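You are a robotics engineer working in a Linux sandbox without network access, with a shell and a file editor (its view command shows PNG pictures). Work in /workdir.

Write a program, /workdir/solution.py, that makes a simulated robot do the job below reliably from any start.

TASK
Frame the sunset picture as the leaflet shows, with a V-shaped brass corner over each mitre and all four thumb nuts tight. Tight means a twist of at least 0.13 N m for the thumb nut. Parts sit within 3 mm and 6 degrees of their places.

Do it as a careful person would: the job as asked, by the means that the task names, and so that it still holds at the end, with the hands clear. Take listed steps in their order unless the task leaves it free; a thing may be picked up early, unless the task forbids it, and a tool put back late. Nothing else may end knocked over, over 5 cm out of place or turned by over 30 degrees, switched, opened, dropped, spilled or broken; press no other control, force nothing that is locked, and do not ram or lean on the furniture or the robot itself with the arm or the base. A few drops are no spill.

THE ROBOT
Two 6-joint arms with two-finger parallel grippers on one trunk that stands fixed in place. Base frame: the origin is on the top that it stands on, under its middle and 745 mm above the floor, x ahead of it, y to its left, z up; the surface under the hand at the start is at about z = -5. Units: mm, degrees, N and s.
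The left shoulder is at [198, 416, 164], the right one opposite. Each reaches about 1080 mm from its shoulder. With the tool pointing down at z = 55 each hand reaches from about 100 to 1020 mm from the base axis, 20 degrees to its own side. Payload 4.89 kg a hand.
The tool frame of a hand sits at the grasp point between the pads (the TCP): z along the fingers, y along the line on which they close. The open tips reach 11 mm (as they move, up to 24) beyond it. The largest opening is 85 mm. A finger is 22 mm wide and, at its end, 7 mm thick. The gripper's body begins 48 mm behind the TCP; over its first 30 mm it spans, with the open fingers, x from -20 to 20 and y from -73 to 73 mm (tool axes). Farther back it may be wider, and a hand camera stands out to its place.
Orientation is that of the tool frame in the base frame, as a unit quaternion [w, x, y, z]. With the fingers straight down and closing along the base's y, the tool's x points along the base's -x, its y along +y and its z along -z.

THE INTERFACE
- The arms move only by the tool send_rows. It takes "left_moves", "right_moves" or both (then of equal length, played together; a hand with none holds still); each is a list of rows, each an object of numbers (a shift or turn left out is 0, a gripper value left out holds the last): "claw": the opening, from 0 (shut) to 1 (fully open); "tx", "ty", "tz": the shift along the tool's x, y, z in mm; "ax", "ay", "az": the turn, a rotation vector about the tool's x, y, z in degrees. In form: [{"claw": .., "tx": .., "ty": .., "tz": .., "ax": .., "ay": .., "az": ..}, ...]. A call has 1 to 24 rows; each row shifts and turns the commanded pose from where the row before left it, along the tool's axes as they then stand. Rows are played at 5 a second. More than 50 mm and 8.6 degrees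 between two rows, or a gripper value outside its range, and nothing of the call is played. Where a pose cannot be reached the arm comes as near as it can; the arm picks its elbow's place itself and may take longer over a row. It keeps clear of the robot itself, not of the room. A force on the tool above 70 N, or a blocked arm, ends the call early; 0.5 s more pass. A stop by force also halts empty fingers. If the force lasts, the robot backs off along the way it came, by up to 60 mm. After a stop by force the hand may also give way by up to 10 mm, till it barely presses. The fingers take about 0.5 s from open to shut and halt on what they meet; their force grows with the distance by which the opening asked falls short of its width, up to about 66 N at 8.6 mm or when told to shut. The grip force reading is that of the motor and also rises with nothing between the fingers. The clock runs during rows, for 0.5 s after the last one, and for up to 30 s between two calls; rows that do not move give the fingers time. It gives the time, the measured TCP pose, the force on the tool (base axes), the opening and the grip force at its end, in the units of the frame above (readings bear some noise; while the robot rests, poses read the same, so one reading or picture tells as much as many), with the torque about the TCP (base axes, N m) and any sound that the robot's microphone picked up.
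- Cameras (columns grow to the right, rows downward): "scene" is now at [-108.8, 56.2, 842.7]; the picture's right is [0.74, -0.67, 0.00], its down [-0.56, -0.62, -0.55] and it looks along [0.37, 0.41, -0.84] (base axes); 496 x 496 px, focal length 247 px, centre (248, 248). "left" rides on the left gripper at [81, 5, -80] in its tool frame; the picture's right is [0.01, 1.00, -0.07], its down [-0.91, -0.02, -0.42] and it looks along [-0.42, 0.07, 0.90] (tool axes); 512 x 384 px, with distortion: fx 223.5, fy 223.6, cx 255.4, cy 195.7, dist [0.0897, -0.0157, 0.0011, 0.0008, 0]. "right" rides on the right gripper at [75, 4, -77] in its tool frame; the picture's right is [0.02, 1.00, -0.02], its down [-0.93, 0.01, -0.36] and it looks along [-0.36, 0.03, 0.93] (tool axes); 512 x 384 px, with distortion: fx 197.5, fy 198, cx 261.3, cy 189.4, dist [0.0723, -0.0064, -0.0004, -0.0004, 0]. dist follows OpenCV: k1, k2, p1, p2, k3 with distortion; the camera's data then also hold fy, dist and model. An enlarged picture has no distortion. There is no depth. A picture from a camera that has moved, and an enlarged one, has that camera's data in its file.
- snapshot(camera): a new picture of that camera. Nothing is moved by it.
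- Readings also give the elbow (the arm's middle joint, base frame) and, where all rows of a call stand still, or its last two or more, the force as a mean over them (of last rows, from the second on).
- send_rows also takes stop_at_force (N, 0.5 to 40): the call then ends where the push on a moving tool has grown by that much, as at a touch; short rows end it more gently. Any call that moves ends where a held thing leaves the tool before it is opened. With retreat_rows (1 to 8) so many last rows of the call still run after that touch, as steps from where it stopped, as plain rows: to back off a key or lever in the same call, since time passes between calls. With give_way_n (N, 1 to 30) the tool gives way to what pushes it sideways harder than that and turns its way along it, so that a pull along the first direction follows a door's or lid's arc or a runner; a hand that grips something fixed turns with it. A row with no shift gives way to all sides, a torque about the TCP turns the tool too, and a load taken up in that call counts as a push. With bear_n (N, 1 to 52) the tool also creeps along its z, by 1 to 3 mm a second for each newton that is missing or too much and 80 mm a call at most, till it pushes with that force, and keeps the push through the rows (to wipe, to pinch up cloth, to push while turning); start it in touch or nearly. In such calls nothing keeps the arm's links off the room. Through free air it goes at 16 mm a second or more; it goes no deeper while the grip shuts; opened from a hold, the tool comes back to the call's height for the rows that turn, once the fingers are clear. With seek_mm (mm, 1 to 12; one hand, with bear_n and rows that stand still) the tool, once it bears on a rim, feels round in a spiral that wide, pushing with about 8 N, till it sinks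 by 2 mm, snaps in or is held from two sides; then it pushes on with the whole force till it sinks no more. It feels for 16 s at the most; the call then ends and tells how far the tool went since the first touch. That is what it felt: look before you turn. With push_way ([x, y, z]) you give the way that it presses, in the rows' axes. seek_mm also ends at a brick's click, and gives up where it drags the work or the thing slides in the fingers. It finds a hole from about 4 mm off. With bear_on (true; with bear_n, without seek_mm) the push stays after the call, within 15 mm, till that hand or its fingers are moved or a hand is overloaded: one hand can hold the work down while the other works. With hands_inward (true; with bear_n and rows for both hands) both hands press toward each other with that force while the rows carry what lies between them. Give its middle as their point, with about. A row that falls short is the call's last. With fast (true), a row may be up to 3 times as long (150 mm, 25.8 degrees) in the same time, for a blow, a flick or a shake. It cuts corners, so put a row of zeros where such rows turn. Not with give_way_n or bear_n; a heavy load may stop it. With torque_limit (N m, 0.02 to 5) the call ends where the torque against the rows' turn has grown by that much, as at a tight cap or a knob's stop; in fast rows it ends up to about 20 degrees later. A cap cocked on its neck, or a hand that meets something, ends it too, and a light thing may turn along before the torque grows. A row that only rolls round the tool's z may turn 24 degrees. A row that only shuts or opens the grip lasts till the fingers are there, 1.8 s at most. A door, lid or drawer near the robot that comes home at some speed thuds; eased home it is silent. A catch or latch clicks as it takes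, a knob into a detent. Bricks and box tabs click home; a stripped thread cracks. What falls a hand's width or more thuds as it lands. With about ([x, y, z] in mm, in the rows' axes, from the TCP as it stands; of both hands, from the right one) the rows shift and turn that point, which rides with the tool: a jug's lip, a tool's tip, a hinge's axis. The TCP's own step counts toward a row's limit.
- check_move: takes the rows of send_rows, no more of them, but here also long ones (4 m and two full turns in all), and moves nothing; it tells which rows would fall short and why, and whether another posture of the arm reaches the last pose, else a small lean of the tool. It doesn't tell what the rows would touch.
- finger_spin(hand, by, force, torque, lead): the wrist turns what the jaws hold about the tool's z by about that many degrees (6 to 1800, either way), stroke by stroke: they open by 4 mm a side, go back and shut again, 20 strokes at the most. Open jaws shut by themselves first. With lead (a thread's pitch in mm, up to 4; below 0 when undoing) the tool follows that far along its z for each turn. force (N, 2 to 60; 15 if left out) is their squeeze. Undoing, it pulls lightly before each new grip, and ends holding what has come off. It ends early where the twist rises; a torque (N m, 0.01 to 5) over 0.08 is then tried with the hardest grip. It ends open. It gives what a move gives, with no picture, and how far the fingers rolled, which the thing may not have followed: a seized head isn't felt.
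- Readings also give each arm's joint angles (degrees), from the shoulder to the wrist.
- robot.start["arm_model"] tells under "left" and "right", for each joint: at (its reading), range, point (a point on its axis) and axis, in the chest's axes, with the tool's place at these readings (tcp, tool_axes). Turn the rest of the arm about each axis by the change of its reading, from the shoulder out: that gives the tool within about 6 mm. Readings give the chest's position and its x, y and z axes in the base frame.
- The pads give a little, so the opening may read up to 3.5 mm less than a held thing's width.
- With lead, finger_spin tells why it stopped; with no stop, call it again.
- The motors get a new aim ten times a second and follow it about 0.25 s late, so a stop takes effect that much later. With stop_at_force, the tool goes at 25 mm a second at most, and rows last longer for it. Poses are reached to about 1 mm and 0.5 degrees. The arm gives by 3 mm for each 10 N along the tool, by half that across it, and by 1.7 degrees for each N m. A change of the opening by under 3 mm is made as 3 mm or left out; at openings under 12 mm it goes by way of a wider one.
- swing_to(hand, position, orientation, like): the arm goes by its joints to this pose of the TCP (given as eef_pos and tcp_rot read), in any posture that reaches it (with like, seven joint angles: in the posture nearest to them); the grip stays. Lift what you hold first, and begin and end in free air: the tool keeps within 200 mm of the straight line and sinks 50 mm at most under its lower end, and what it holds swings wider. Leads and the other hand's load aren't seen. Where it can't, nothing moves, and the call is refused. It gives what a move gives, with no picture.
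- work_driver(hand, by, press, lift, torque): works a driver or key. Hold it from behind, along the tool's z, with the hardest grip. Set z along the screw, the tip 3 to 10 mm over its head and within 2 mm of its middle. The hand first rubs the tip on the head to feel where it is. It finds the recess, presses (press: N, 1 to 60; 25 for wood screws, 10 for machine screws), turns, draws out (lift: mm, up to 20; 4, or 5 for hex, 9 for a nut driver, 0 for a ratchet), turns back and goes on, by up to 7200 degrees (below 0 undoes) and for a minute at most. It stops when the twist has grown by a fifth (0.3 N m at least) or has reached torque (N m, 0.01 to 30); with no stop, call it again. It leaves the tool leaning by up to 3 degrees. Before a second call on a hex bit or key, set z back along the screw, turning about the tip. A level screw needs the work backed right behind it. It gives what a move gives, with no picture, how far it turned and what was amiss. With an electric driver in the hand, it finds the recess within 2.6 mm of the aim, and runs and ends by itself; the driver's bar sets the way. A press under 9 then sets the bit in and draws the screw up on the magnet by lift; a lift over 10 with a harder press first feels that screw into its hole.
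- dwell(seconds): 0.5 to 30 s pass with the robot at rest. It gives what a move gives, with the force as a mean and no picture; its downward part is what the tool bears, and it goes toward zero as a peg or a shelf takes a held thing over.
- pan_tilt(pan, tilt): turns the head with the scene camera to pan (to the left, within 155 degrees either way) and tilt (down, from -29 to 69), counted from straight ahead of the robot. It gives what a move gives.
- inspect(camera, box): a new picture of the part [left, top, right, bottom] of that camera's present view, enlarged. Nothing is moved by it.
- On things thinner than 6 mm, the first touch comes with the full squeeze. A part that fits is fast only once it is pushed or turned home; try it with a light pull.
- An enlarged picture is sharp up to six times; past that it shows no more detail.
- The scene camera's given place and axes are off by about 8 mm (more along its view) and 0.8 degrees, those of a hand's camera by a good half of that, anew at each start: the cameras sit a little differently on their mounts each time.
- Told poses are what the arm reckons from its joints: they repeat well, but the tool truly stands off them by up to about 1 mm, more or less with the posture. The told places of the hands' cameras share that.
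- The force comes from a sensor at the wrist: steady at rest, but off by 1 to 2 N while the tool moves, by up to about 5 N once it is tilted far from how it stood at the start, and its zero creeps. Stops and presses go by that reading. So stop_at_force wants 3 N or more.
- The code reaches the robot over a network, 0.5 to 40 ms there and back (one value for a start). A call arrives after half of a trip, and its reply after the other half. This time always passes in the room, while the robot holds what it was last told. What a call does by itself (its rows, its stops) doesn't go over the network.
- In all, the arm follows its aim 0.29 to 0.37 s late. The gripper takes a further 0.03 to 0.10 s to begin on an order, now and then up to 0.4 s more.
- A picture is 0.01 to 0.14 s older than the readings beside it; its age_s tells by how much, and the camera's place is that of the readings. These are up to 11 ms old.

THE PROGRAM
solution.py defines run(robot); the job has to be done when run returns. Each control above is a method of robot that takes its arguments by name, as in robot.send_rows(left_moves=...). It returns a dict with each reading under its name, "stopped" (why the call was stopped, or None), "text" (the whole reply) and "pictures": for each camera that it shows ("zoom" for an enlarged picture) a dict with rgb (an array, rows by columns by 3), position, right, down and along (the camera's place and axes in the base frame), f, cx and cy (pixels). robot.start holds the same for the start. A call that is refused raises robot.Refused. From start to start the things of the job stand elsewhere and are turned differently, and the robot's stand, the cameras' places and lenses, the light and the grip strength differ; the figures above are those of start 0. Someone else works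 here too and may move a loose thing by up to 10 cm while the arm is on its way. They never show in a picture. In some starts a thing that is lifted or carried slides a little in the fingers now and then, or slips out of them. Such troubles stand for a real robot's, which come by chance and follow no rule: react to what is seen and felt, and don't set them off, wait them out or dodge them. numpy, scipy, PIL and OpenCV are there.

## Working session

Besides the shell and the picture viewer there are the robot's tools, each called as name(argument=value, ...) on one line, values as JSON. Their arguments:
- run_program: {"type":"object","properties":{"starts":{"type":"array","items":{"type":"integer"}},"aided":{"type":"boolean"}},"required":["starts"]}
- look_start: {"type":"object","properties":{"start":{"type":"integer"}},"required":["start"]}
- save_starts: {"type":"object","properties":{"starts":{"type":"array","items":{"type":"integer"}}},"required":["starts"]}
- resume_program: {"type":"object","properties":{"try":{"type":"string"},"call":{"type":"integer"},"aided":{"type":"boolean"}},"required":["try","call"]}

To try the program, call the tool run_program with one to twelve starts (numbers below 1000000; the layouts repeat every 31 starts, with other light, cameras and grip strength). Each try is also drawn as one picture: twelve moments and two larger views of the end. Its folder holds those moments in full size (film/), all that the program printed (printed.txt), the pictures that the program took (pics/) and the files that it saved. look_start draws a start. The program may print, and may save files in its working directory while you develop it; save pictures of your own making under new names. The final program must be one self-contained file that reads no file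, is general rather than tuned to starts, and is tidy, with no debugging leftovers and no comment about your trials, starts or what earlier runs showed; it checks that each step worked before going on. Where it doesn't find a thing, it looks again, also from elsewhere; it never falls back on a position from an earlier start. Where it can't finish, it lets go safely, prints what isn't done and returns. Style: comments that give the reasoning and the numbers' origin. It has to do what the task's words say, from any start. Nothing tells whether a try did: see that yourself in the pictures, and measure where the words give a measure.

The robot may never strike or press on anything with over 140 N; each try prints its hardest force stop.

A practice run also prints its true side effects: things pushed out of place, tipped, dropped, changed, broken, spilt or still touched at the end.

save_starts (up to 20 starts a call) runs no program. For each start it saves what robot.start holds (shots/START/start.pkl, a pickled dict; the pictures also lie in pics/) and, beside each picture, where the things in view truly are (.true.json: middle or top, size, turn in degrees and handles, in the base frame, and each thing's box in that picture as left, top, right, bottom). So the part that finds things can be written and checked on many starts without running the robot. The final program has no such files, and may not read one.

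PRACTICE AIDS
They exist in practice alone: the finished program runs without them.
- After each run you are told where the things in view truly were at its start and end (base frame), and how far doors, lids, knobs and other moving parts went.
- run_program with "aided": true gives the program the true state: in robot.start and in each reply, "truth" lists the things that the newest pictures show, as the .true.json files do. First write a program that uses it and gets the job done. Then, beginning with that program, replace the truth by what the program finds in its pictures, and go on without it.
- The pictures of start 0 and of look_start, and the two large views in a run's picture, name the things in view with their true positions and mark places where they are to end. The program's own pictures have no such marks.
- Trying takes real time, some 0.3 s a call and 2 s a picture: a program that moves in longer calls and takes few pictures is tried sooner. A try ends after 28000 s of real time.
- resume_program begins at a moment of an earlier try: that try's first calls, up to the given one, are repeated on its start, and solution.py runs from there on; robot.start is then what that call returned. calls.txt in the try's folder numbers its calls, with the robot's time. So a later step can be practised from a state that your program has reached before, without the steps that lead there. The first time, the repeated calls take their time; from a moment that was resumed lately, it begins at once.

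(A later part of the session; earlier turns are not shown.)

```bash
cd /workdir && cat src/a_head.py src/b_arm.py src/z_main.py
```

```text
"""Frames the sunset picture as the leaflet shows it.

The leaflet's order: picture (face up), spacer, window mount and pane between the back panel's pins, the four rails
onto the pins, a brass corner over each mitre, a thumb nut on each stud.

Units are mm, degrees, N and N m. A pose is a 4 x 4 matrix in the base frame.
"""
import copy
import functools
import itertools

import cv2
import numpy as np
from scipy.ndimage import gaussian_filter1d, maximum_filter
from scipy.optimize import least_squares
from scipy.spatial.transform import Rotation


class Trouble(Exception):
    """A step did not work out; the text says how."""


class Blocked(Trouble):
    """An arm has stopped short."""


class NoWay(Trouble):
    """An arm cannot get to a pose; it has not moved."""


# ---------------------------------------------------------------------------------------------------------------------
# Poses

def turn(axis, degrees):
    """The pose that turns about the x, y or z axis."""
    pose = np.eye(4)
    i, j = {'x': (1, 2), 'y': (2, 0), 'z': (0, 1)}[axis]
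    c, s = np.cos(np.radians(degrees)), np.sin(np.radians(degrees))
    pose[i, i], pose[i, j], pose[j, i], pose[j, j] = c, -s, s, c
    return pose


def shift(x=0.0, y=0.0, z=0.0):
    pose = np.eye(4)
    pose[:3, 3] = x, y, z
    return pose


def motion(six):
    """The pose of a shift (first three numbers) and a rotation vector in degrees (last three)."""
    pose = shift(*six[:3])
    pose[:3, :3] = cv2.Rodrigues(np.radians(np.asarray(six[3:], float)))[0]
    return pose


def six_of(pose):
    return np.r_[pose[:3, 3], np.degrees(Rotation.from_matrix(pose[:3, :3]).as_rotvec())]


def inverse(pose):
    back = np.eye(4)
    back[:3, :3] = pose[:3, :3].T
    back[:3, 3] = -back[:3, :3] @ pose[:3, 3]
    return back


def apply(pose, points):
    return np.asarray(points, float) @ pose[:3, :3].T + pose[:3, 3]


def yaw_of(pose):
    return np.degrees(np.arctan2(pose[1, 0], pose[0, 0]))


def tilt_of(pose):
    return np.degrees(np.arccos(min(1.0, abs(pose[2, 2]))))


def lying(x, y, z, yaw):
    return shift(x, y, z) @ turn('z', yaw)


def apart(a, b):
    """Distance and angle between two poses."""
    six = six_of(inverse(a) @ b)
    return np.linalg.norm(six[:3]), np.linalg.norm(six[3:])


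def between(a, b, share):
    return a @ motion(share * six_of(inverse(a) @ b))


def unit(vector):
    return vector / np.maximum(np.linalg.norm(vector, axis=-1, keepdims=True), 1e-9)


def box_corners(low, high):
    return np.array(list(itertools.product(*zip(low, high))), float)


DOWN = turn('y', 180)  # the tool pointing down, its camera on the -x side


# ---------------------------------------------------------------------------------------------------------------------
# The arms

LANDING = np.array([0.3, 0.3, 0.3, 0.1, 0.1, 0.1])  # the scatter of the pose read about the pose commanded
NOTHING = np.zeros((0, 3))
TIPS = (11.0, 7.0)  # half the size of the shut finger tips, along the tool's x and y


def tip_reach(opening):
    """How far the finger tips reach beyond the TCP: they swing on 57 mm links, from 11 mm (open) to 24 mm (shut)."""
    return np.sqrt(57.15 ** 2 - (opening / 2 - 4.9) ** 2) - 32.7


class Chain:
    """An arm's kinematics from robot.start['arm_model'], and its links as rows of spheres."""

    def __init__(self, model, chest):
        used = [i for i, axis in enumerate(model['axis']) if np.any(axis)]
        self.used = used
        self.at = np.array(model['at'])[used]
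        self.range = np.array(model['range'])[used]
        self.points = apply(chest, model['point'])[used]
        self.axes = unit(np.array(model['axis'])[used] @ chest[:3, :3].T)
        u, _, vt = np.linalg.svd(np.array(model['tool_axes']).T)
        self.tool = shift(*model['tcp'])
        self.tool[:3, :3] = u @ vt
        self.tool = chest @ self.tool
        self.base = self.points[0]
        self.roll_sign = np.sign(self.axes[5] @ self.tool[:3, 2])
        # The joint housings and tubes, with radii as the scene camera shows them.
        base, shoulder, elbow, wrist1, wrist2, flange = self.points
        side = unit(shoulder - base)
        wrist3 = flange - 100 * self.tool[:3, 2]
        tubes = [(0, base - [0, 0, 100], base + [0, 0, 20], 66), (0, base, shoulder + 20 * side, 62),
                 (1, shoulder, elbow + 131 * side, 52), (2, elbow + 150 * side, elbow, 58), (2, elbow, wrist1, 42),
                 (3, wrist1 - 20 * side, wrist2, 42), (4, wrist2, wrist3, 42),
                 (5, wrist3 - 20 * self.tool[:3, 2], flange + 35 * self.tool[:3, 2], 42)]
        balls = [(link, a + share * (b - a), radius) for link, a, b, radius in tubes
                 for share in np.linspace(0, 1, 2 + int(np.linalg.norm(b - a) / radius))]
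        # The knuckles (73 mm to either side) and the hand camera on its bracket.
        hand = [((0, y, z), 22) for y in (-50, -25, 0, 25, 50) for z in (-75, -50)]
        hand += [((x, y, z), 24) for x, z in ((55, -115), (84, -100)) for y in (-10, 15)]
        balls += [(5, apply(self.tool, point), radius) for point, radius in hand]
        self.link, self.centres, self.radii = (np.array(column) for column in zip(*balls))
        self.swings = np.linalg.norm((self.centres - base)[:, :2], axis=1) > 1

    def links(self, joints):
        poses, pose = [], np.eye(4)
        for point, axis, angle in zip(self.points, self.axes, np.radians(joints - self.at)):
            step = np.eye(4)
            step[:3, :3] = cv2.Rodrigues(axis * angle)[0]
            step[:3, 3] = point - step[:3, :3] @ point
            pose = pose @ step
            poses.append(pose)
        return np.array(poses)

    def forward(self, joints):
        return self.links(joints)[-1] @ self.tool

    def spheres(self, joints):
        poses = self.links(joints)[self.link]
        return np.einsum('nij,nj->ni', poses[:, :3, :3], self.centres) + poses[:, :3, 3]

    def follow(self, pose, joints):
        """The joint angles for a pose, by damped Newton steps from nearby ones; None where it is out of reach."""
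        joints = np.array(joints, float)
        for _ in range(30):
            links = self.links(joints)
            tool = links[-1] @ self.tool
            error = np.r_[pose[:3, 3] - tool[:3, 3], 200 * cv2.Rodrigues(pose[:3, :3] @ tool[:3, :3].T)[0].ravel()]
            if np.linalg.norm(error) < 0.02:
                return joints
            axes = np.einsum('nij,nj->ni', links[:, :3, :3], self.axes)
            points = np.einsum('nij,nj->ni', links[:, :3, :3], self.points) + links[:, :3, 3]
            jacobian = np.c_[np.cross(axes, tool[:3, 3] - points), 200 * axes].T
            step = np.degrees(np.linalg.solve(jacobian.T @ jacobian + 10 * np.eye(6), jacobian.T @ error))
            joints += step * min(1, 25 / np.abs(step).max())
        return None

    def solve(self, pose):
        """The joint angles for a pose with the elbow up and the wrist over the tool, or None."""
        joints = np.array([0, 0, 100, 100, 90, 0.0])
        wrist = pose[:3, 3] - 242 * pose[:3, 2] - self.base
        here = self.forward(joints)[:3, 3] - self.base
        swing = np.degrees(np.arctan2(wrist[1], wrist[0]) - np.arctan2(here[1], here[0]))
        joints[0] = (swing * self.axes[0, 2] + 180) % 360 - 180
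        joints[5] = self.roll_sign * yaw_of(inverse(self.forward(joints)) @ pose)
        joints = self.follow(pose, joints)
        if joints is None:
            return None
        joints[5] = (joints[5] + 180) % 360 - 180
        return joints if self.slack(joints) > 0 else None

    def slack(self, joints):
        """Degrees to the nearest joint limit, less a margin. A stretched elbow and a flat wrist count as limits, and
        so do the angles at which check_move has the arm meet itself: 159 at the elbow, -58 at the shoulder."""
        limits = np.minimum(joints - self.range[:, 0], self.range[:, 1] - joints).min() - 4
        return min(limits, joints[2] - 25, 70 - abs(joints[4] - 90), 2 * (158 - joints[2]), joints[1] + 55)


class Arm:
    """One arm: its last readings, the pose last commanded (rows count from that one) and what it holds."""

    def __init__(self, cell, name):
        start = cell.robot.start
        chest = shift(*start['chest position'])
        chest[:3, :3] = np.array(start['chest axes']).T
        self.cell, self.name = cell, name
        self.chain = Chain(start['arm_model'][name], chest)
        self.aim, self.doubt = self.pose, np.diag(LANDING ** 2)
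        self.parking = self.joints
        self.held = self.hold = self.source = None  # the part in the fingers, the tool's pose on it, and where it lay
        self.barred = []  # joint angles at which the robot would not let the arm go on
        self.lowered = False  # whether the fingers are down among things
        self.mounts = []  # the camera's told pose on the tool, once for each picture
        self.camera_error = np.zeros(6)
        self.calibrated = False
        self.note_mount(start['pictures'][name])

    def reading(self, what):
        return self.cell.readings[f'{self.name}_{what}']

    @property
    def pose(self):
        w, x, y, z = self.reading('tcp_rot')
        pose = shift(*self.reading('eef_pos'))
        pose[:3, :3] = Rotation.from_quat([x, y, z, w]).as_matrix()
        return pose

    @property
    def joints(self):
        return np.array(self.reading('joint angles'))[self.chain.used]

    @property
    def force(self):
        return np.array(self.reading('force'))

    @property
    def torque(self):
        return np.array(self.reading('wrist_torque'))

    @property
    def opening(self):
        return self.reading('opening')

    @property
    def load(self):
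        """Points on what the hand holds, in the tool frame."""
        return apply(inverse(self.hold), self.held.hull()) if self.held else NOTHING

    def note_mount(self, data):
        self.mounts.append(inverse(self.pose) @ told_pose(data))

    @property
    def mount(self):
        """The told pose of the camera on the tool. The mean evens out the rounding of the tool's quaternion."""
        first = self.mounts[0]
        return first @ motion(np.median([six_of(inverse(first) @ mount) for mount in self.mounts], axis=0))

    def rows(self, poses):
        """Rows from the commanded pose through these poses, and where they end. A step too long for a row is split.

        Rows are rounded to 0.1 mm and degrees, so each one takes up what the rounding of the last has left over."""
        rows, here = [], self.aim
        for pose in poses:
            distance, angle = apart(here, pose)
            count, first = int(max(distance / 49, angle / 8.3)) + 1, here
            for i in range(1, count + 1):
                step = np.round(six_of(inverse(here) @ between(first, pose, i / count)), 1)
                rows.append(dict(zip(('tx', 'ty', 'tz', 'ax', 'ay', 'az'), step.tolist())))
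                here = here @ motion(step)
        return rows, here

    def send(self, rows, **options):
        """Plays rows. True if the force or torque limit that was asked for ended them; any other stop is trouble."""
        reply = self.cell.call('send_rows', **{f'{self.name}_moves': rows}, **options)
        stopped = reply['stopped'] or ''
        if 'out of reach' in reply['text']:
            self.barred.append(self.joints)
            stopped = stopped or 'a pose is out of reach'
        if stopped:
            self.reset_aim()
        if stopped and 'asked' not in stopped:
            raise (Trouble if 'left the tool' in stopped else Blocked)(f'the {self.name} arm: {stopped}')
        return bool(stopped)

    def play(self, poses, opening=None, **options):
        """Moves through the poses, one row each. True if a touch ended the move."""
        rows, end = self.rows(poses)
        path = sum(abs(row[key]) for row in rows for key in ('tx', 'ty', 'tz'))
        if opening is not None:
            rows[0]['claw'] = float(np.clip(opening / 85, 0, 1))
        if any(self.send(rows[i:i + 24], **options) for i in range(0, len(rows), 24)):
            return True
        back = inverse(end) @ self.aim
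        self.aim = end
        # The commanded pose is never told, and 0.1 degrees of error in it grow to 1 mm over a long move. So a Kalman
        # filter corrects it from each landing in free air.
        carry = np.kron(np.eye(2), back[:3, :3])
        carry[:3, 3:] = np.radians(np.cross(back[:3, 3], back[:3, :3].T).T)
        self.doubt = carry @ self.doubt @ carry.T + np.diag(LANDING ** 2) / 25
        error = six_of(inverse(self.aim) @ self.pose)
        if path > 50 and not options and np.max(np.abs(error) / LANDING) > 8:  # a stop under load has thrown it off
            self.reset_aim()
        elif path > 2 and not options:
            gain = self.doubt @ np.linalg.inv(self.doubt + np.diag(LANDING ** 2))
            self.aim, self.doubt = self.aim @ motion(gain @ error), self.doubt - gain @ self.doubt
        return False

    def reset_aim(self):
        """After a stop the robot counts from where the tool stands."""
        self.aim, self.doubt = self.pose, np.diag(LANDING ** 2)

    def line(self, goal, step=30.0, **options):
        """Moves straight to the goal in rows of this many mm."""
        distance, angle = apart(self.aim, goal)
        count = int(max(distance / step, angle / min(8, step))) + 1
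        return self.play([between(self.aim, goal, (i + 1) / count) for i in range(count)], **options)

    def rise(self, height):
        """Straight up, gently at first."""
        self.play([shift(z=height * share) @ self.aim for share in (0.06, 0.18, 0.36, 0.64, 1)])
        self.lowered = False

    def lower(self, goal, force=4.0, step=3.0):
        """Moves straight to the goal unless something is touched; the tool then barely presses on that."""
        self.lowered = True
        return self.line(goal, step, stop_at_force=force)

    def grip(self, opening):
        self.play([self.aim], opening=opening)

    def settle(self, goal):
        """Goes to a pose in free air. The joints stick within 0.5 mm, so a poor landing is made anew from aside."""
        self.line(goal)
        for attempt in range(3):
            if np.hypot(*(inverse(goal) @ self.pose)[:2, 3]) < 0.45 + 0.1 * attempt:
                break
            self.play([goal @ shift(2, 2 - 4 * (attempt % 2), -2), goal, goal])

    def roll(self, angle, advance=0.0, **options):
        """Advances along the tool, then turns the last joint to this angle in the 24 degree rows allowed for that."""
        degrees = angle - self.chain.roll_sign * self.joints[5]
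        count = int(abs(degrees) / 23.9) + 1
        step = round(degrees / count, 1)
        self.aim = self.aim @ lying(0, 0, advance, step * count)
        return self.send([{'tz': advance}] + [{'az': step}] * count, **options)

    def wiggle(self, radius, force):
        """Bears down with this force while it circles twice, as one eases a part onto pins."""
        centre = self.aim
        ring = [shift(*apply(turn('z', angle), [radius, 0, 0])) @ centre for angle in range(0, 720, 60)]
        way = {'push_way': np.round(-centre[2, :3], 3).tolist()} if tilt_of(centre) > 5 else {}
        self.play([centre, *ring, centre, centre], bear_n=force, **way)
        # The push stays on after the call, and the arm gives 0.3 mm for each newton of it.
        self.aim = shift(z=self.pose[2, 3] - 0.3 * force - centre[2, 3]) @ centre
        self.doubt[2, 2] += 1

# ---------------------------------------------------------------------------------------------------------------------
# The job

ATTEMPTS = 9
STEPS = [('finding the kit', get_ready), ('measuring the right camera', call_in_right),
         ('the picture', lay_sheet, 'picture'), ('finding the pane', look_at_pane),
         ('the spacer', put_card, 'spacer'), ('the window mount', put_card, 'mount'), ('the pane', lay_sheet, 'pane'),
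         *[('a long rail', put_flat, 'long rail')] * 2, *[('a short rail', put_flat, 'short rail')] * 2,
         ('bringing the studs within reach', slide_frame),
         *[('a brass corner', put_flat, 'corner')] * 4, *[('a thumb nut', screw_on)] * 4]


def carry_out(cell, name, step, *arguments):
    """Tries a step until it works; after each failure the hand is emptied and lifted. True if it worked."""
    for cell.attempt in range(ATTEMPTS):
        try:
            step(cell, *arguments)
            print(f'Done: {name}.')
            return True
        except Trouble as trouble:
            print(f'Trouble with {name}: {trouble}.')
        for _ in range(2):  # the part may slip while it is being put back
            try:
                let_go(cell, cell.working)
                break
            except Trouble as trouble:
                print(f'Trouble letting go: {trouble}.')
    return False


def run(robot):
    cell = Cell(robot)
    for index, step in enumerate(STEPS):
        if not carry_out(cell, *step):
            print('Not done: ' + ', '.join(name for name, *_ in STEPS[index:]) + '.')
            break
    carry_out(cell, 'taking the hands clear', lambda cell: cell.park(cell.working))
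```

```bash
cd /workdir && cat src/h_sheets.py src/d_parts.py
```

```text
# ---------------------------------------------------------------------------------------------------------------------
# Taking up, pressing home and letting go

BULGE = 105.0  # an arm's base overhangs what lies closer to its axis than this, so that has to be drawn out first


def nearest_spoke(cell, points):
    """The shortest of the level ways from a base's axis to one of these points."""
    return min(((point - arm.chain.base)[:2] for point in points for arm in (cell.left, cell.right)), key=np.linalg.norm)


def take_up(cell, arm, part, width, pose):
    """Shuts the fingers on a part at this pose and lifts it. The pads give by up to 3.5 mm; empty ones shut to 1 mm."""
    def holds():
        return max(1.2, width - 3.5) < arm.opening < width + 2.5

    arm.grip(0)
    log('grip', part.kind, arm.opening, width)
    if not holds():
        if part.kind == 'corner' and 2 < arm.opening < 6:  # they have stood it on edge, so they lay it over again
            arm.grip(13)
            arm.lower(shift(z=22) @ arm.aim @ shift(y=25), force=5)
        raise Trouble(f'the fingers missed the {part.kind}')
    arm.held, arm.hold, arm.source = part, inverse(pose) @ arm.aim, pose
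    cell.parts.remove(part)
    spoke = nearest_spoke(cell, apply(pose, part.hull()))
    if np.linalg.norm(spoke) < BULGE:
        arm.rise(7)
        arm.line(shift(*BULGE * unit(spoke) - spoke, 3) @ arm.aim, 6)
    arm.rise(40)
    if not holds():
        raise Trouble(f'the {part.kind} slipped from the fingers')


def ease_home(arm, height, force):
    """Wiggles in growing circles until the tool gets under this height."""
    for radius in (0.4, 1.2, 2.2, 3.2):
        arm.wiggle(radius, force)
        log('wiggle', radius, arm.pose[2, 3] - height + 1.8, arm.force)
        if arm.pose[2, 3] < height:
            break


def note_seated(cell, part, seat):
    part.seat, part.pose = seat, cell.panel.pose @ seat
    cell.parts.append(part)


def fingertips(cell, places, yaws=(0, 90, 180, 270)):
    """An arm, and its shut tool's poses with the tips' lowest edge at these places; no poses if they are out of reach.
    The tool takes the nearest of the turns that leaves the arm room, and leans from or toward the base if need be."""
    options = itertools.product((0, 15, -15, 30, -30), cell.arms)
    for lean, arm in sorted(options, key=lambda option: abs(option[0]) + 20 * (option[1] is not cell.working)):
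        heading = turn('z', cell.heading(arm, places[0][:3, 3]))
        tilt, runs = heading @ turn('y', lean) @ inverse(heading), []
        for yaw in yaws:
            tool = tilt @ lying(0, 0, tip_reach(0), yaw_of(places[0]) + yaw) @ DOWN
            runs.append([shift(*place[:3, 3] + [0, 0, np.abs(tool[2, :2]) @ TIPS]) @ tool for place in places])
        for tools in sorted(runs, key=lambda tools: apart(tools[0], arm.aim)[1]):
            if cell.ease(arm, [*tools, shift(z=50) @ tools[0]]) > 3:
                cell.change_to(arm)
                return arm, tools
    return cell.working, []


def feel(cell, place, depth=6.0):
    """How much higher than this place the shut fingers touch something; not a number if it is out of reach."""
    arm, tools = fingertips(cell, [place])
    if not tools:
        return np.nan
    cell.travel(arm, shift(z=38) @ tools[0], opening=0)
    arm.lower(shift(z=-depth) @ tools[0], force=3)
    height = arm.pose[2, 3] - tools[0][2, 3]
    log('touch', height, round(tilt_of(tools[0])))
    arm.rise(40)
    return height


def nudge(cell, part, side):
    """Pushes a sheet that rides on the pins of one side (0: its +y side) in, up to where its edge belongs."""
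    edge = part.pose @ turn('z', 90 * side) @ shift(0, SHEET[1 - side % 2] * part.scale + TIPS[0], 1.5)
    for run_up in (70, 45, 20):
        arm, tools = fingertips(cell, [edge @ shift(y=run_up), edge], (90, 270))
        if tools:
            cell.travel(arm, shift(z=50) @ tools[0], opening=0)
            if arm.lower(tools[0], force=3):
                arm.line(shift(z=2) @ arm.aim)
            arm.lower(shift(z=arm.aim[2, 3] - tools[1][2, 3]) @ tools[1], force=5)
            arm.line(shift(*3 * edge[:3, 1]) @ arm.aim)
            arm.rise(50)
            find_panel_again(cell, arm)
            return


def check_sheet(cell, part, places):
    """Feels that a sheet lies flat between the pins. If it doesn't, it is pushed in from one side after the other."""
    for side in (0, 1, 3, 2, 0, 1, 3, 2):
        heights = np.array([feel(cell, part.pose @ shift(*place, THICKNESS[part.kind] * part.scale)) for place in places])
        if all(heights < -2):
            raise cell.forget(part, 'is not on the panel')
        part.done = not any(np.abs(heights) > 2)
        if part.done:
            return
        nudge(cell, part, side)
    if part.kind in BAR:  # unlike picture and pane, these can be taken up again
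        part.seat = None
        cell.astray.add(part.kind)
    raise Trouble(f'the {part.kind} does not lie flat')


def let_go(cell, arm):
    """Puts what the hand still holds back where it was taken, or else straight down, and lifts the hand clear.
    What has slipped out is noted as lying under the hand, to be looked for from there."""
    arm.play([arm.aim] * 2)
    part = arm.held
    if part and arm.reading('grip_force') > 5 and arm.opening > 1.2:
        try:
            cell.travel(arm, shift(z=42) @ arm.source @ arm.hold)
        except NoWay:
            print('There is no way back, so the part is set down here.')
        arm.lower(cell.raised(arm, shift(z=-500) @ arm.aim, -3))
    elif part:
        cell.astray.add(part.kind)
    if part:
        centre = apply(arm.pose, arm.load.mean(0))
        arm.held, part.pose = None, arm.source
        if part.kind not in THICKNESS:
            part.pose = lying(*part.pose[:3, 3], yaw_of(arm.pose @ inverse(arm.hold)))
        if part.kind not in ('picture', 'pane'):
            part.pose = shift(*(centre - part.centre)[:2]) @ part.pose
        elif cell.panel.distance(centre, axes=2) < 0:  # it has fallen on the pins, and may yet be pushed into place
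            part.seat = seats_of(part.kind, part.scale)[0][0]
            part.pose = cell.panel.pose @ part.seat
        cell.parts.insert(0, part)
    if arm.lowered:
        arm.grip(min(85, arm.opening + 10))
        arm.rise(50)


# ---------------------------------------------------------------------------------------------------------------------
# Picture and pane. They stand upright and can only be held by their top edge, but the gripper is too thick to lay them
# flat. So the foot is set down against the far pins, and the sheet is let down leaning on the lower finger.

SLANT = 55.0  # degrees from the level; the wrist then stays well over the table
BITE = 18.0  # of the fingers over the top edge
OVERHANG = 58.0  # of the sheet's end toward the camera, which stands 75 to 81 out and so sees the foot's corner


def edge_grip(part, end, overhang=OVERHANG):
    """The tool's pose on a sheet's top (+y) edge, near its +x or -x end."""
    a, b = np.array(SHEET) * part.scale
    thickness = THICKNESS[part.kind] * part.scale
    return (shift(end * (a - overhang), b - BITE + tip_reach(thickness), thickness / 2)
            @ turn('x', 90) @ turn('z', 90 - 90 * end))


def turned_over(part):
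    return part.pose @ shift(z=THICKNESS[part.kind] * part.scale) @ turn('y', 180)


def tipped(part, place, angle, gap):
    """A sheet's pose when it is tipped up about its -y edge, that edge being `gap` short of its place."""
    b = SHEET[1] * part.scale
    return place @ shift(y=gap - b) @ turn('x', angle) @ shift(y=b)


def look_at_picture(cell, arm):
    """Finds the picture anew from either side, and which side is printed: the back is of one plain tone."""
    if not cell.loose('picture'):
        take_stock(cell, survey(cell))
    part = cell.loose('picture')[0]
    top, yaw, pictures = apply(part.pose, [0, SHEET[1], 0]), yaw_of(part.pose), []
    for side in (-1, 1):
        yaws = sorted(yaw + np.array([0, 180]), key=lambda each: -np.cos(np.radians(each - yaw_of(arm.aim @ DOWN))))
        pictures += cell.view(arm, top + side * 85 * part.pose[:3, 2], 210,
                              directions_of([*yaws, yaw + 90 * side, yaw - 90 * side], (10, -10, 30, -30)))
    found = picture_candidates(cell, pictures, top)
    if not found or found[0][0] < 0.3 * trust(cell, 'picture', found[0][1]):
        raise cell.forget(part, 'is not where it seemed to be')
    log('picture', P(found[0][1]), found[0][0])
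    note_picture(cell, found[0][1])
    part, printed, wood = cell.loose('picture')[0], 0, 0
    inside = ground_grid(part.pose, np.arange(-70, 71, 5.0), np.arange(-45, 46, 5.0))
    rack_top = part.pose @ shift(y=(RACK[2] - SLOT_FLOOR - SHEET[1]) * cell.scale) @ turn('x', 90)
    for picture in pictures:
        tones, aside = tones_of(cell, picture), apply(inverse(part.pose), picture.place)[2]
        values, seen = sample(picture, tones, inside)
        if seen.any():  # the warmth scatters by 0.25 or more over the sunset, by under 0.05 over the back
            printed += aside * seen.mean() * (values[seen, 1].std() - 0.13)
        beside = ground_grid(rack_top, np.arange(-35, 36, 5.0), np.sign(aside) * np.arange(29, 56, 2.0))
        values, seen = sample(picture, likeness(tones, TONES['pine'][0]), beside)
        wood += np.sign(aside) * np.mean(seen * (values - 0.4))  # the rack goes on only toward its second slot
    log('printed', printed, 'wood', wood)
    if abs(wood) > 0.3:
        cell.parts.remove(cell.loose('pane')[int(wood < 0)])
    if printed < 0:
        part.pose = turned_over(part)
    return part


def look_at_pane(cell):
    """The pane is found by the rack, which shows through it: it stands in the slot in which the picture did not."""
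    s = cell.scale
    pictures = cell.view(cell.left, np.r_[cell.slot[:2], cell.table], 360)
    found = [(mark, pose) for mark, pose in candidates(cell, pictures, 'rack', cell.slot)
             if np.linalg.norm(pose[:2, 3] - cell.slot[:2]) < 90]
    if not found or found[0][0] < 0.08:
        raise Trouble('the rack is not in sight')
    log('rack', P(found[0][1]), found[0][0])
    slots = [found[0][1] @ shift(0, (side * SLOT_GAP + THICKNESS['pane']) / 2 * s, (SLOT_FLOOR + SHEET[1]) * s) @ turn('x', 90)
             for side in (-1, 1)]
    part = Part('pane', max(slots, key=lambda pose: np.linalg.norm(pose[:3, 3] - cell.slot)), s)
    cell.parts = [other for other in cell.parts if other.kind != 'pane'] + [part]
    cell.choose_parking()
    return part


def tipping_way(part, place, bar):
    """A carried sheet's poses from upright to its slant. Upright, its foot is over the near or the far bar of the mount,
    or over the bare panel there, so that it shows against a plain ground."""
    first = (SHEET[1] + bar * (SHEET[1] - BAR['mount'] / 2) + THICKNESS[part.kind] / 2) * part.scale
    return [shift(z=45) @ tipped(part, place, angle, gap) for angle, gap in np.linspace((90, first), (SLANT, 28), 7)]


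def plan_sheet(cell, arm, part):
    """The side of the sheet that goes up, the end at which to hold it, the tool's lean toward that end (which keeps the
    shoulder off a rack close by, or brings a far one within reach), the way round in which to lay it, and over which bar."""
    plans = []
    sides = [part.pose] + [turned_over(part)] * (part.kind == 'pane')
    for pose, end, lean, seat, bar in itertools.product(sides, (1, -1), (0, 15, 25), seats_of(part.kind, part.scale)[0], (-1, 1)):
        grip, place = edge_grip(part, end) @ turn('y', -lean), cell.panel.pose @ seat
        laying = [each @ grip for each in (*tipping_way(part, place, bar)[::2], tipped(part, place, SLANT, 3))]
        laying.append(shift(*(apply(place, [0, SHEET[1] * part.scale, 0]) - apply(laying[-1], [0, 0, 24]))) @ laying[-1])
        laying = [shift(*-35 * end * place[:3, 0]) @ laying[0], *laying, laying[-1] @ shift(z=-50)]
        eases = cell.ease(arm, [shift(z=BITE + 25) @ pose @ grip]), cell.ease(arm, laying)
        if min(eases) > 0:
            plans.append((min(*eases, 15) + 0.01 * sum(eases) - lean / 3 - bar, pose, end, turn('y', -lean), seat, bar))
    log('plans', [(round(plan[0]), plan[2], round(tilt_of(plan[3])), plan[5]) for plan in best_first(plans)[:3]])
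    if not plans:
        raise Trouble(f'the {part.kind} cannot be brought to the panel')
    return best_first(plans)[cell.attempt % len(plans)][1:]


def foot_depth(part):
    """From the TCP to the foot of a held sheet."""
    return tip_reach(THICKNESS[part.kind]) - BITE + 2 * SHEET[1] * part.scale


def foot_corner(picture, tool, part):
    """How far from the tool's axis the held sheet's foot ends, or None if that doesn't show.

    The camera sees the sheet edge-on, as a wedge whose tip is this corner; the background there has to be plain."""
    xs, ys = OVERHANG + np.arange(-26, 22, 0.25), np.arange(-3, 3.1, 0.25)
    strips = cv2.blur(picture.colours(picture.project(ground_grid(tool @ shift(z=foot_depth(part)), xs, ys))[0]), (1, 9))[4:-4]
    DEBUG.append(strips)
    slope = 4 * np.linalg.norm(gaussian_filter1d(strips, 2, axis=1, order=1), axis=2).max(0)  # grey levels a mm
    least = max(12, 0.42 * slope[xs > OVERHANG - 6].max())  # nearer the hand, its shadow may cross the wedge
    peaks = np.flatnonzero((slope == maximum_filter(slope, 9)) & (slope > least))
    log('peaks', xs[peaks], slope[peaks], np.median(slope), slope.max())
    return xs[peaks[-1]] if len(peaks) else None


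def let_down(arm, part, place):
    """Opens the fingers and lowers the leaning sheet on the lower one, which then draws out from under it."""
    length, thickness = 2 * SHEET[1] * part.scale, THICKNESS[part.kind] * part.scale
    opening = 38.0  # the upper finger then clears the sheet when it lies flat
    way, normal = (apply(turn('x', angle), [0, 1, 0]) for angle in (SLANT, SLANT + 90))
    start = arm.aim

    def tool_at(angle, gap, bite):
        edge = apply(tipped(part, np.eye(4), angle, gap), [0, length / 2, 0])
        pose = inverse(place) @ start
        pose[1:3, 3] = (edge + (tip_reach(opening) - bite) * way + opening / 2 * normal)[1:]
        return place @ pose

    arm.held = None
    arm.play([start] * 3, opening)
    first = SLANT - np.degrees((opening - thickness) / 2 / length)
    # On the way down the finger pushes the foot up to the far pins; the near edge passes the pins' tips at 10 degrees.
    steps = [*np.linspace((first, thickness, BITE - 2), (22, thickness, 12), 7)[1:], (22, 0, 12), (22, -3, 12), (21, -3, 12),
             (18, -2, 11), (15, -1, 10), (13, 0, 9), (11, 0, 8), (9, 0, 7), (7, 0, 6)]
    arm.play([tool_at(*step) for step in steps])
    arm.lower(tool_at(2, 0, 5), force=3)
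    arm.play([shift(*(out * place[:3, 1] + [0, 0, 1])) @ arm.aim for out in range(0, 11, 2)])
    arm.line(arm.aim @ shift(z=-50))


def stand_on_panel(cell, arm, part, end, lean, seat, bar):
    """Measures the panel and the held sheet, and sets that on its foot at a slant. False if the panel has been moved."""
    s = part.scale
    cell.travel(arm, tipping_way(part, cell.panel.pose @ seat, bar)[0] @ shift(x=-35 * end) @ arm.hold)
    picture = cell.look(arm)
    if not measure_panel(cell, [picture], cell.panel.pose, (4, 2.5, 1.5)):
        return False
    corner = apply(arm.pose @ inverse(arm.hold), [end * SHEET[0] * s, -SHEET[1] * s, 0])
    overhang = foot_corner(cell.enlarge(arm, picture, corner, 25), arm.pose @ inverse(lean), part) or OVERHANG
    # The sheet was taken to within 1 mm. If its foot is farther out, its weight has swung it in the fingers.
    swing = max(0, overhang - OVERHANG - 1)
    arm.hold = edge_grip(part, end, overhang - swing) @ turn('y', -np.degrees(swing / foot_depth(part))) @ lean
    place = cell.panel.pose @ seat
    standing = tipped(part, place, SLANT, THICKNESS[part.kind] * s * np.sin(np.radians(SLANT)) + 1)
    arm.play([pose @ arm.hold for pose in tipping_way(part, place, bar)[1:]])
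    arm.settle(standing @ shift(y=45) @ arm.hold)
    touched = arm.lower(standing @ shift(y=-6) @ arm.hold, force=3)
    short = (inverse(standing) @ arm.pose @ inverse(arm.hold))[1, 3]
    log('foot short', short)
    if not touched or short > BITE:  # it cannot have slid farther than that
        arm.line(standing @ shift(y=45) @ arm.hold)
    return touched and short <= BITE


def lay_sheet(cell, kind):
    arm = cell.left  # the rack stands at the kit's left end
    if not cell.seated(kind):
        cell.change_to(arm)
        part = look_at_picture(cell, arm) if kind == 'picture' else look_at_pane(cell)
        part.pose, end, lean, seat, bar = plan_sheet(cell, arm, part)
        tool = part.pose @ edge_grip(part, end) @ lean
        cell.travel(arm, shift(z=BITE + 25) @ tool, opening=30)
        if arm.lower(tool, force=5, step=5):
            raise Trouble(f'the fingers met something over the {kind}')
        take_up(cell, arm, part, THICKNESS[kind] * part.scale, part.pose)
        for _ in range(3):
            if stand_on_panel(cell, arm, part, end, lean, seat, bar):
                break
            find_panel_again(cell, arm)
        else:
            raise Trouble(f'the foot of the {kind} does not get to its place')
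        let_down(arm, part, cell.panel.pose @ seat)
        note_seated(cell, part, seat)
    cell.choose_parking()
    check_sheet(cell, cell.seated(kind)[0], [(0, 30), (0, -30)])


# ---------------------------------------------------------------------------------------------------------------------
# The parts. Sizes were measured from calibrated close-ups, for a 200 x 150 picture; a kit is these times one scale.

PANEL = (119.0, 94.0, 13.0)  # half length, half width, thickness
SHEET = (100.0, 75.0)  # half length and half width of picture, spacer, mount and pane; the pins leave 0.5 mm round them
THICKNESS = {'picture': 3.0, 'spacer': 5.0, 'mount': 3.0, 'pane': 3.0}
LEVEL = {'picture': 0.0, 'spacer': 3.0, 'mount': 8.0, 'pane': 11.0}  # of each sheet's underside over the panel
RACK = (50.0, 39.5, 26.0)  # half length, half width and height of the rack in which picture and pane stand
SLOT_GAP, SLOT_FLOOR = 45.0, 6.0  # between its two slots, and the height of their bottom
BAR = {'spacer': 12.0, 'mount': 23.0}  # from the outer edge to the window
STUD = (103.0, 78.0, 35.5)  # place and height of a threaded stud; a pin stands 32 mm from it along either side
PIN_GAP, PIN_HEIGHT = 32.0, 27.0  # the pins taper from 5 to 2 mm at the top, so they catch what is within 1.7 mm
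RAIL_HALF = {'long rail': 118.5, 'short rail': 93.5}
RAIL_OUT, RAIL_IN = 16.0, 10.0  # from the holes' line to the outer and the inner edge
RAIL_HEIGHT, RAIL_LIP, RAIL_FOOT = 22.0, 8.0, 12.0  # its section is an L: the thickness of its lip and of its foot
LEG_HALF, LEG_END, BRASS = 8.75, 43.75, 4.0  # a corner's leg: half its width, knee hole to its end, thickness
NUT_RADIUS, NUT_HEIGHT, DOME = 9.4, 13.5, (8.6, 11.0)  # the dome: its rim's radius and height
ORDER = ('picture', 'spacer', 'mount', 'pane', 'long rail', 'short rail', 'corner', 'nut')
LEAFLET_SLOPE = 54.0  # degrees from the level; it is 400 to 440 mm wide and up to 280 high


@functools.lru_cache(maxsize=None)
def shape_of(kind):
    """A part's outline and the boxes (low and high corner) that hold it, in its own frame.

    That frame lies in the underside: in the middle for the sheets and a nut, between the holes of a rail (y outward),
    in the knee hole of a corner (legs along -x and -y). The panel's lies in its top."""
    if kind == 'panel':
        a, b, thickness = PANEL
        studs = [((x - 3, y - 3, 0), (x + 3, y + 3, STUD[2])) for x, y in rectangle(*STUD[:2])]
        pins = [((x - 3, y - 3, 0), (x + 3, y + 3, PIN_HEIGHT))
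                for x, y in rectangle(STUD[0] - PIN_GAP, STUD[1]) + rectangle(STUD[0], STUD[1] - PIN_GAP)]
        return polygon(rectangle(a, b), 0, thickness), [((-a, -b, -thickness), (a, b, 0)), *studs, *pins]
    if kind == 'rack':
        a, b, top = RACK
        return polygon(rectangle(a, b), top, top), [((-a, -b, 0), (a, b, top))]
    if kind in THICKNESS:
        (a, b), top = SHEET, THICKNESS[kind]
        outline = polygon(rectangle(a, b), top, top)
        if kind not in BAR:
            return outline, [((-a, -b, 0), (a, b, top))]
        c, d = a - BAR[kind], b - BAR[kind]
        return (outline + polygon(rectangle(c, d)[::-1], top, top),
                [((-a, -b, 0), (a, -d, top)), ((-a, d, 0), (a, b, top)),
                 ((-a, -b, 0), (-c, b, top)), ((c, -b, 0), (a, b, top))])
    if kind in RAIL_HALF:
        half, inner = RAIL_HALF[kind], RAIL_HALF[kind] - RAIL_OUT - RAIL_IN
        corners = [(half, RAIL_OUT), (-half, RAIL_OUT), (-inner, -RAIL_IN), (inner, -RAIL_IN)]
        outline = polygon(corners, RAIL_HEIGHT, RAIL_LIP, 2.0)
        notch = half + 0.5 - RAIL_OUT  # where the stud passes through the mitre
        outline = outline[np.hypot(np.abs(outline.points[:, 0]) - notch, outline.points[:, 1]) > 5]
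        for side in (-1, 1):
            outline += circle(side * (notch - PIN_GAP), 0, RAIL_HEIGHT, 2.7, hole=True)
        return outline, [((-inner - 6, -RAIL_IN, 0), (inner + 6, RAIL_OUT, RAIL_HEIGHT)),
                         ((-half, 3, 0), (half, RAIL_OUT, RAIL_HEIGHT))]
    if kind == 'corner':
        w, e = LEG_HALF, LEG_END
        outline = polygon([(w, w), (-e, w), (-e, -w), (-w, -w), (-w, -e), (w, -e)], BRASS, BRASS, 1.5)
        for x, y in ((0, 0), (-PIN_GAP, 0), (0, -PIN_GAP)):
            outline += circle(x, y, BRASS, 3.25, hole=True)
        return outline, [((-e, -w, 0), (w, w, BRASS)), ((-w, -e, 0), (w, w, BRASS))]
    r = NUT_RADIUS
    rim = circle(0, 0, DOME[1], DOME[0], count=48, wall=DOME[1])
    rim.wall += (r - DOME[0]) * rim.outward
    return rim.solid(), [((-r, -r, 0), (r, r, NUT_HEIGHT))]


def fallen_outlines(kind):
    """How else a fallen part may look from above: a rail on its outer side or tipped onto its lip, a nut on its side."""
    if kind in RAIL_HALF:
        half, inner = RAIL_HALF[kind], RAIL_HALF[kind] - RAIL_OUT - RAIL_IN
        return [polygon([(half, 14), (-half, 14), (-half, -8), (half, -8)], 14, 14),
                polygon([(half, 20), (-half, 20), (-half, 3), (-inner, -14), (inner, -14), (half, 3)], 12, 12)]
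    return [polygon(rectangle(NUT_HEIGHT / 2, NUT_RADIUS), NUT_RADIUS, NUT_RADIUS, 1.5)] * (kind == 'nut')


class Part:
    def __init__(self, kind, pose, scale):
        self.kind, self.pose, self.scale = kind, pose, scale
        self.seat = None  # its pose on the panel, once it is there
        self.done = False  # of a sheet that was felt to lie flat, or a nut that is tight
        self.nominal, self.nominal_boxes = shape_of(kind)

    @property
    def outline(self):
        return self.nominal.scaled(self.scale)

    @property
    def boxes(self):
        return np.array(self.nominal_boxes, float) * self.scale

    @property
    def centre(self):
        return apply(self.pose, self.boxes.mean((0, 1)))

    def bodies(self):
        return [apply(self.pose, box_corners(*box)) for box in self.boxes]

    def hull(self):
        """Points all over the part, in its own frame, no more than 40 mm apart."""
        grids = [[np.linspace(a, b, 2 + int((b - a) / 40)) for a, b in zip(*box)] for box in self.boxes]
        return np.concatenate([np.array(list(itertools.product(*grid))) for grid in grids])

    def distance(self, points, axes=3):
        """How far points are from the part; with two axes, as seen from above."""
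        local = apply(inverse(self.pose), points)[..., :axes]
        return np.min([box_distance(local, *box) for box in self.boxes[..., :axes]], axis=0)


def box_distance(points, low, high):
    beyond = np.maximum(low - points, points - high)
    return np.linalg.norm(np.maximum(beyond, 0), axis=-1) + np.minimum(beyond.max(-1), 0)


def seats_of(kind, scale):
    """The places for a kind of part on the panel. Each entry lists the turns in which the part fits there."""
    if kind in THICKNESS:
        return [[lying(0, 0, LEVEL[kind] * scale, yaw) for yaw in (0, 180)]]
    if kind in RAIL_HALF:
        yaws, out = ((0, 180), STUD[1]) if kind == 'long rail' else ((90, 270), STUD[0])
        return [[turn('z', yaw) @ shift(y=out * scale)] for yaw in yaws]
    studs = zip(rectangle(STUD[0] * scale, STUD[1] * scale), (180, 270, 0, 90))
    if kind == 'corner':
        return [[lying(x, y, RAIL_HEIGHT * scale, yaw)] for (x, y), yaw in studs]
    return [[lying(x, y, (RAIL_HEIGHT + BRASS) * scale, yaw) for yaw in range(0, 360, 45)] for (x, y), _ in studs]
```

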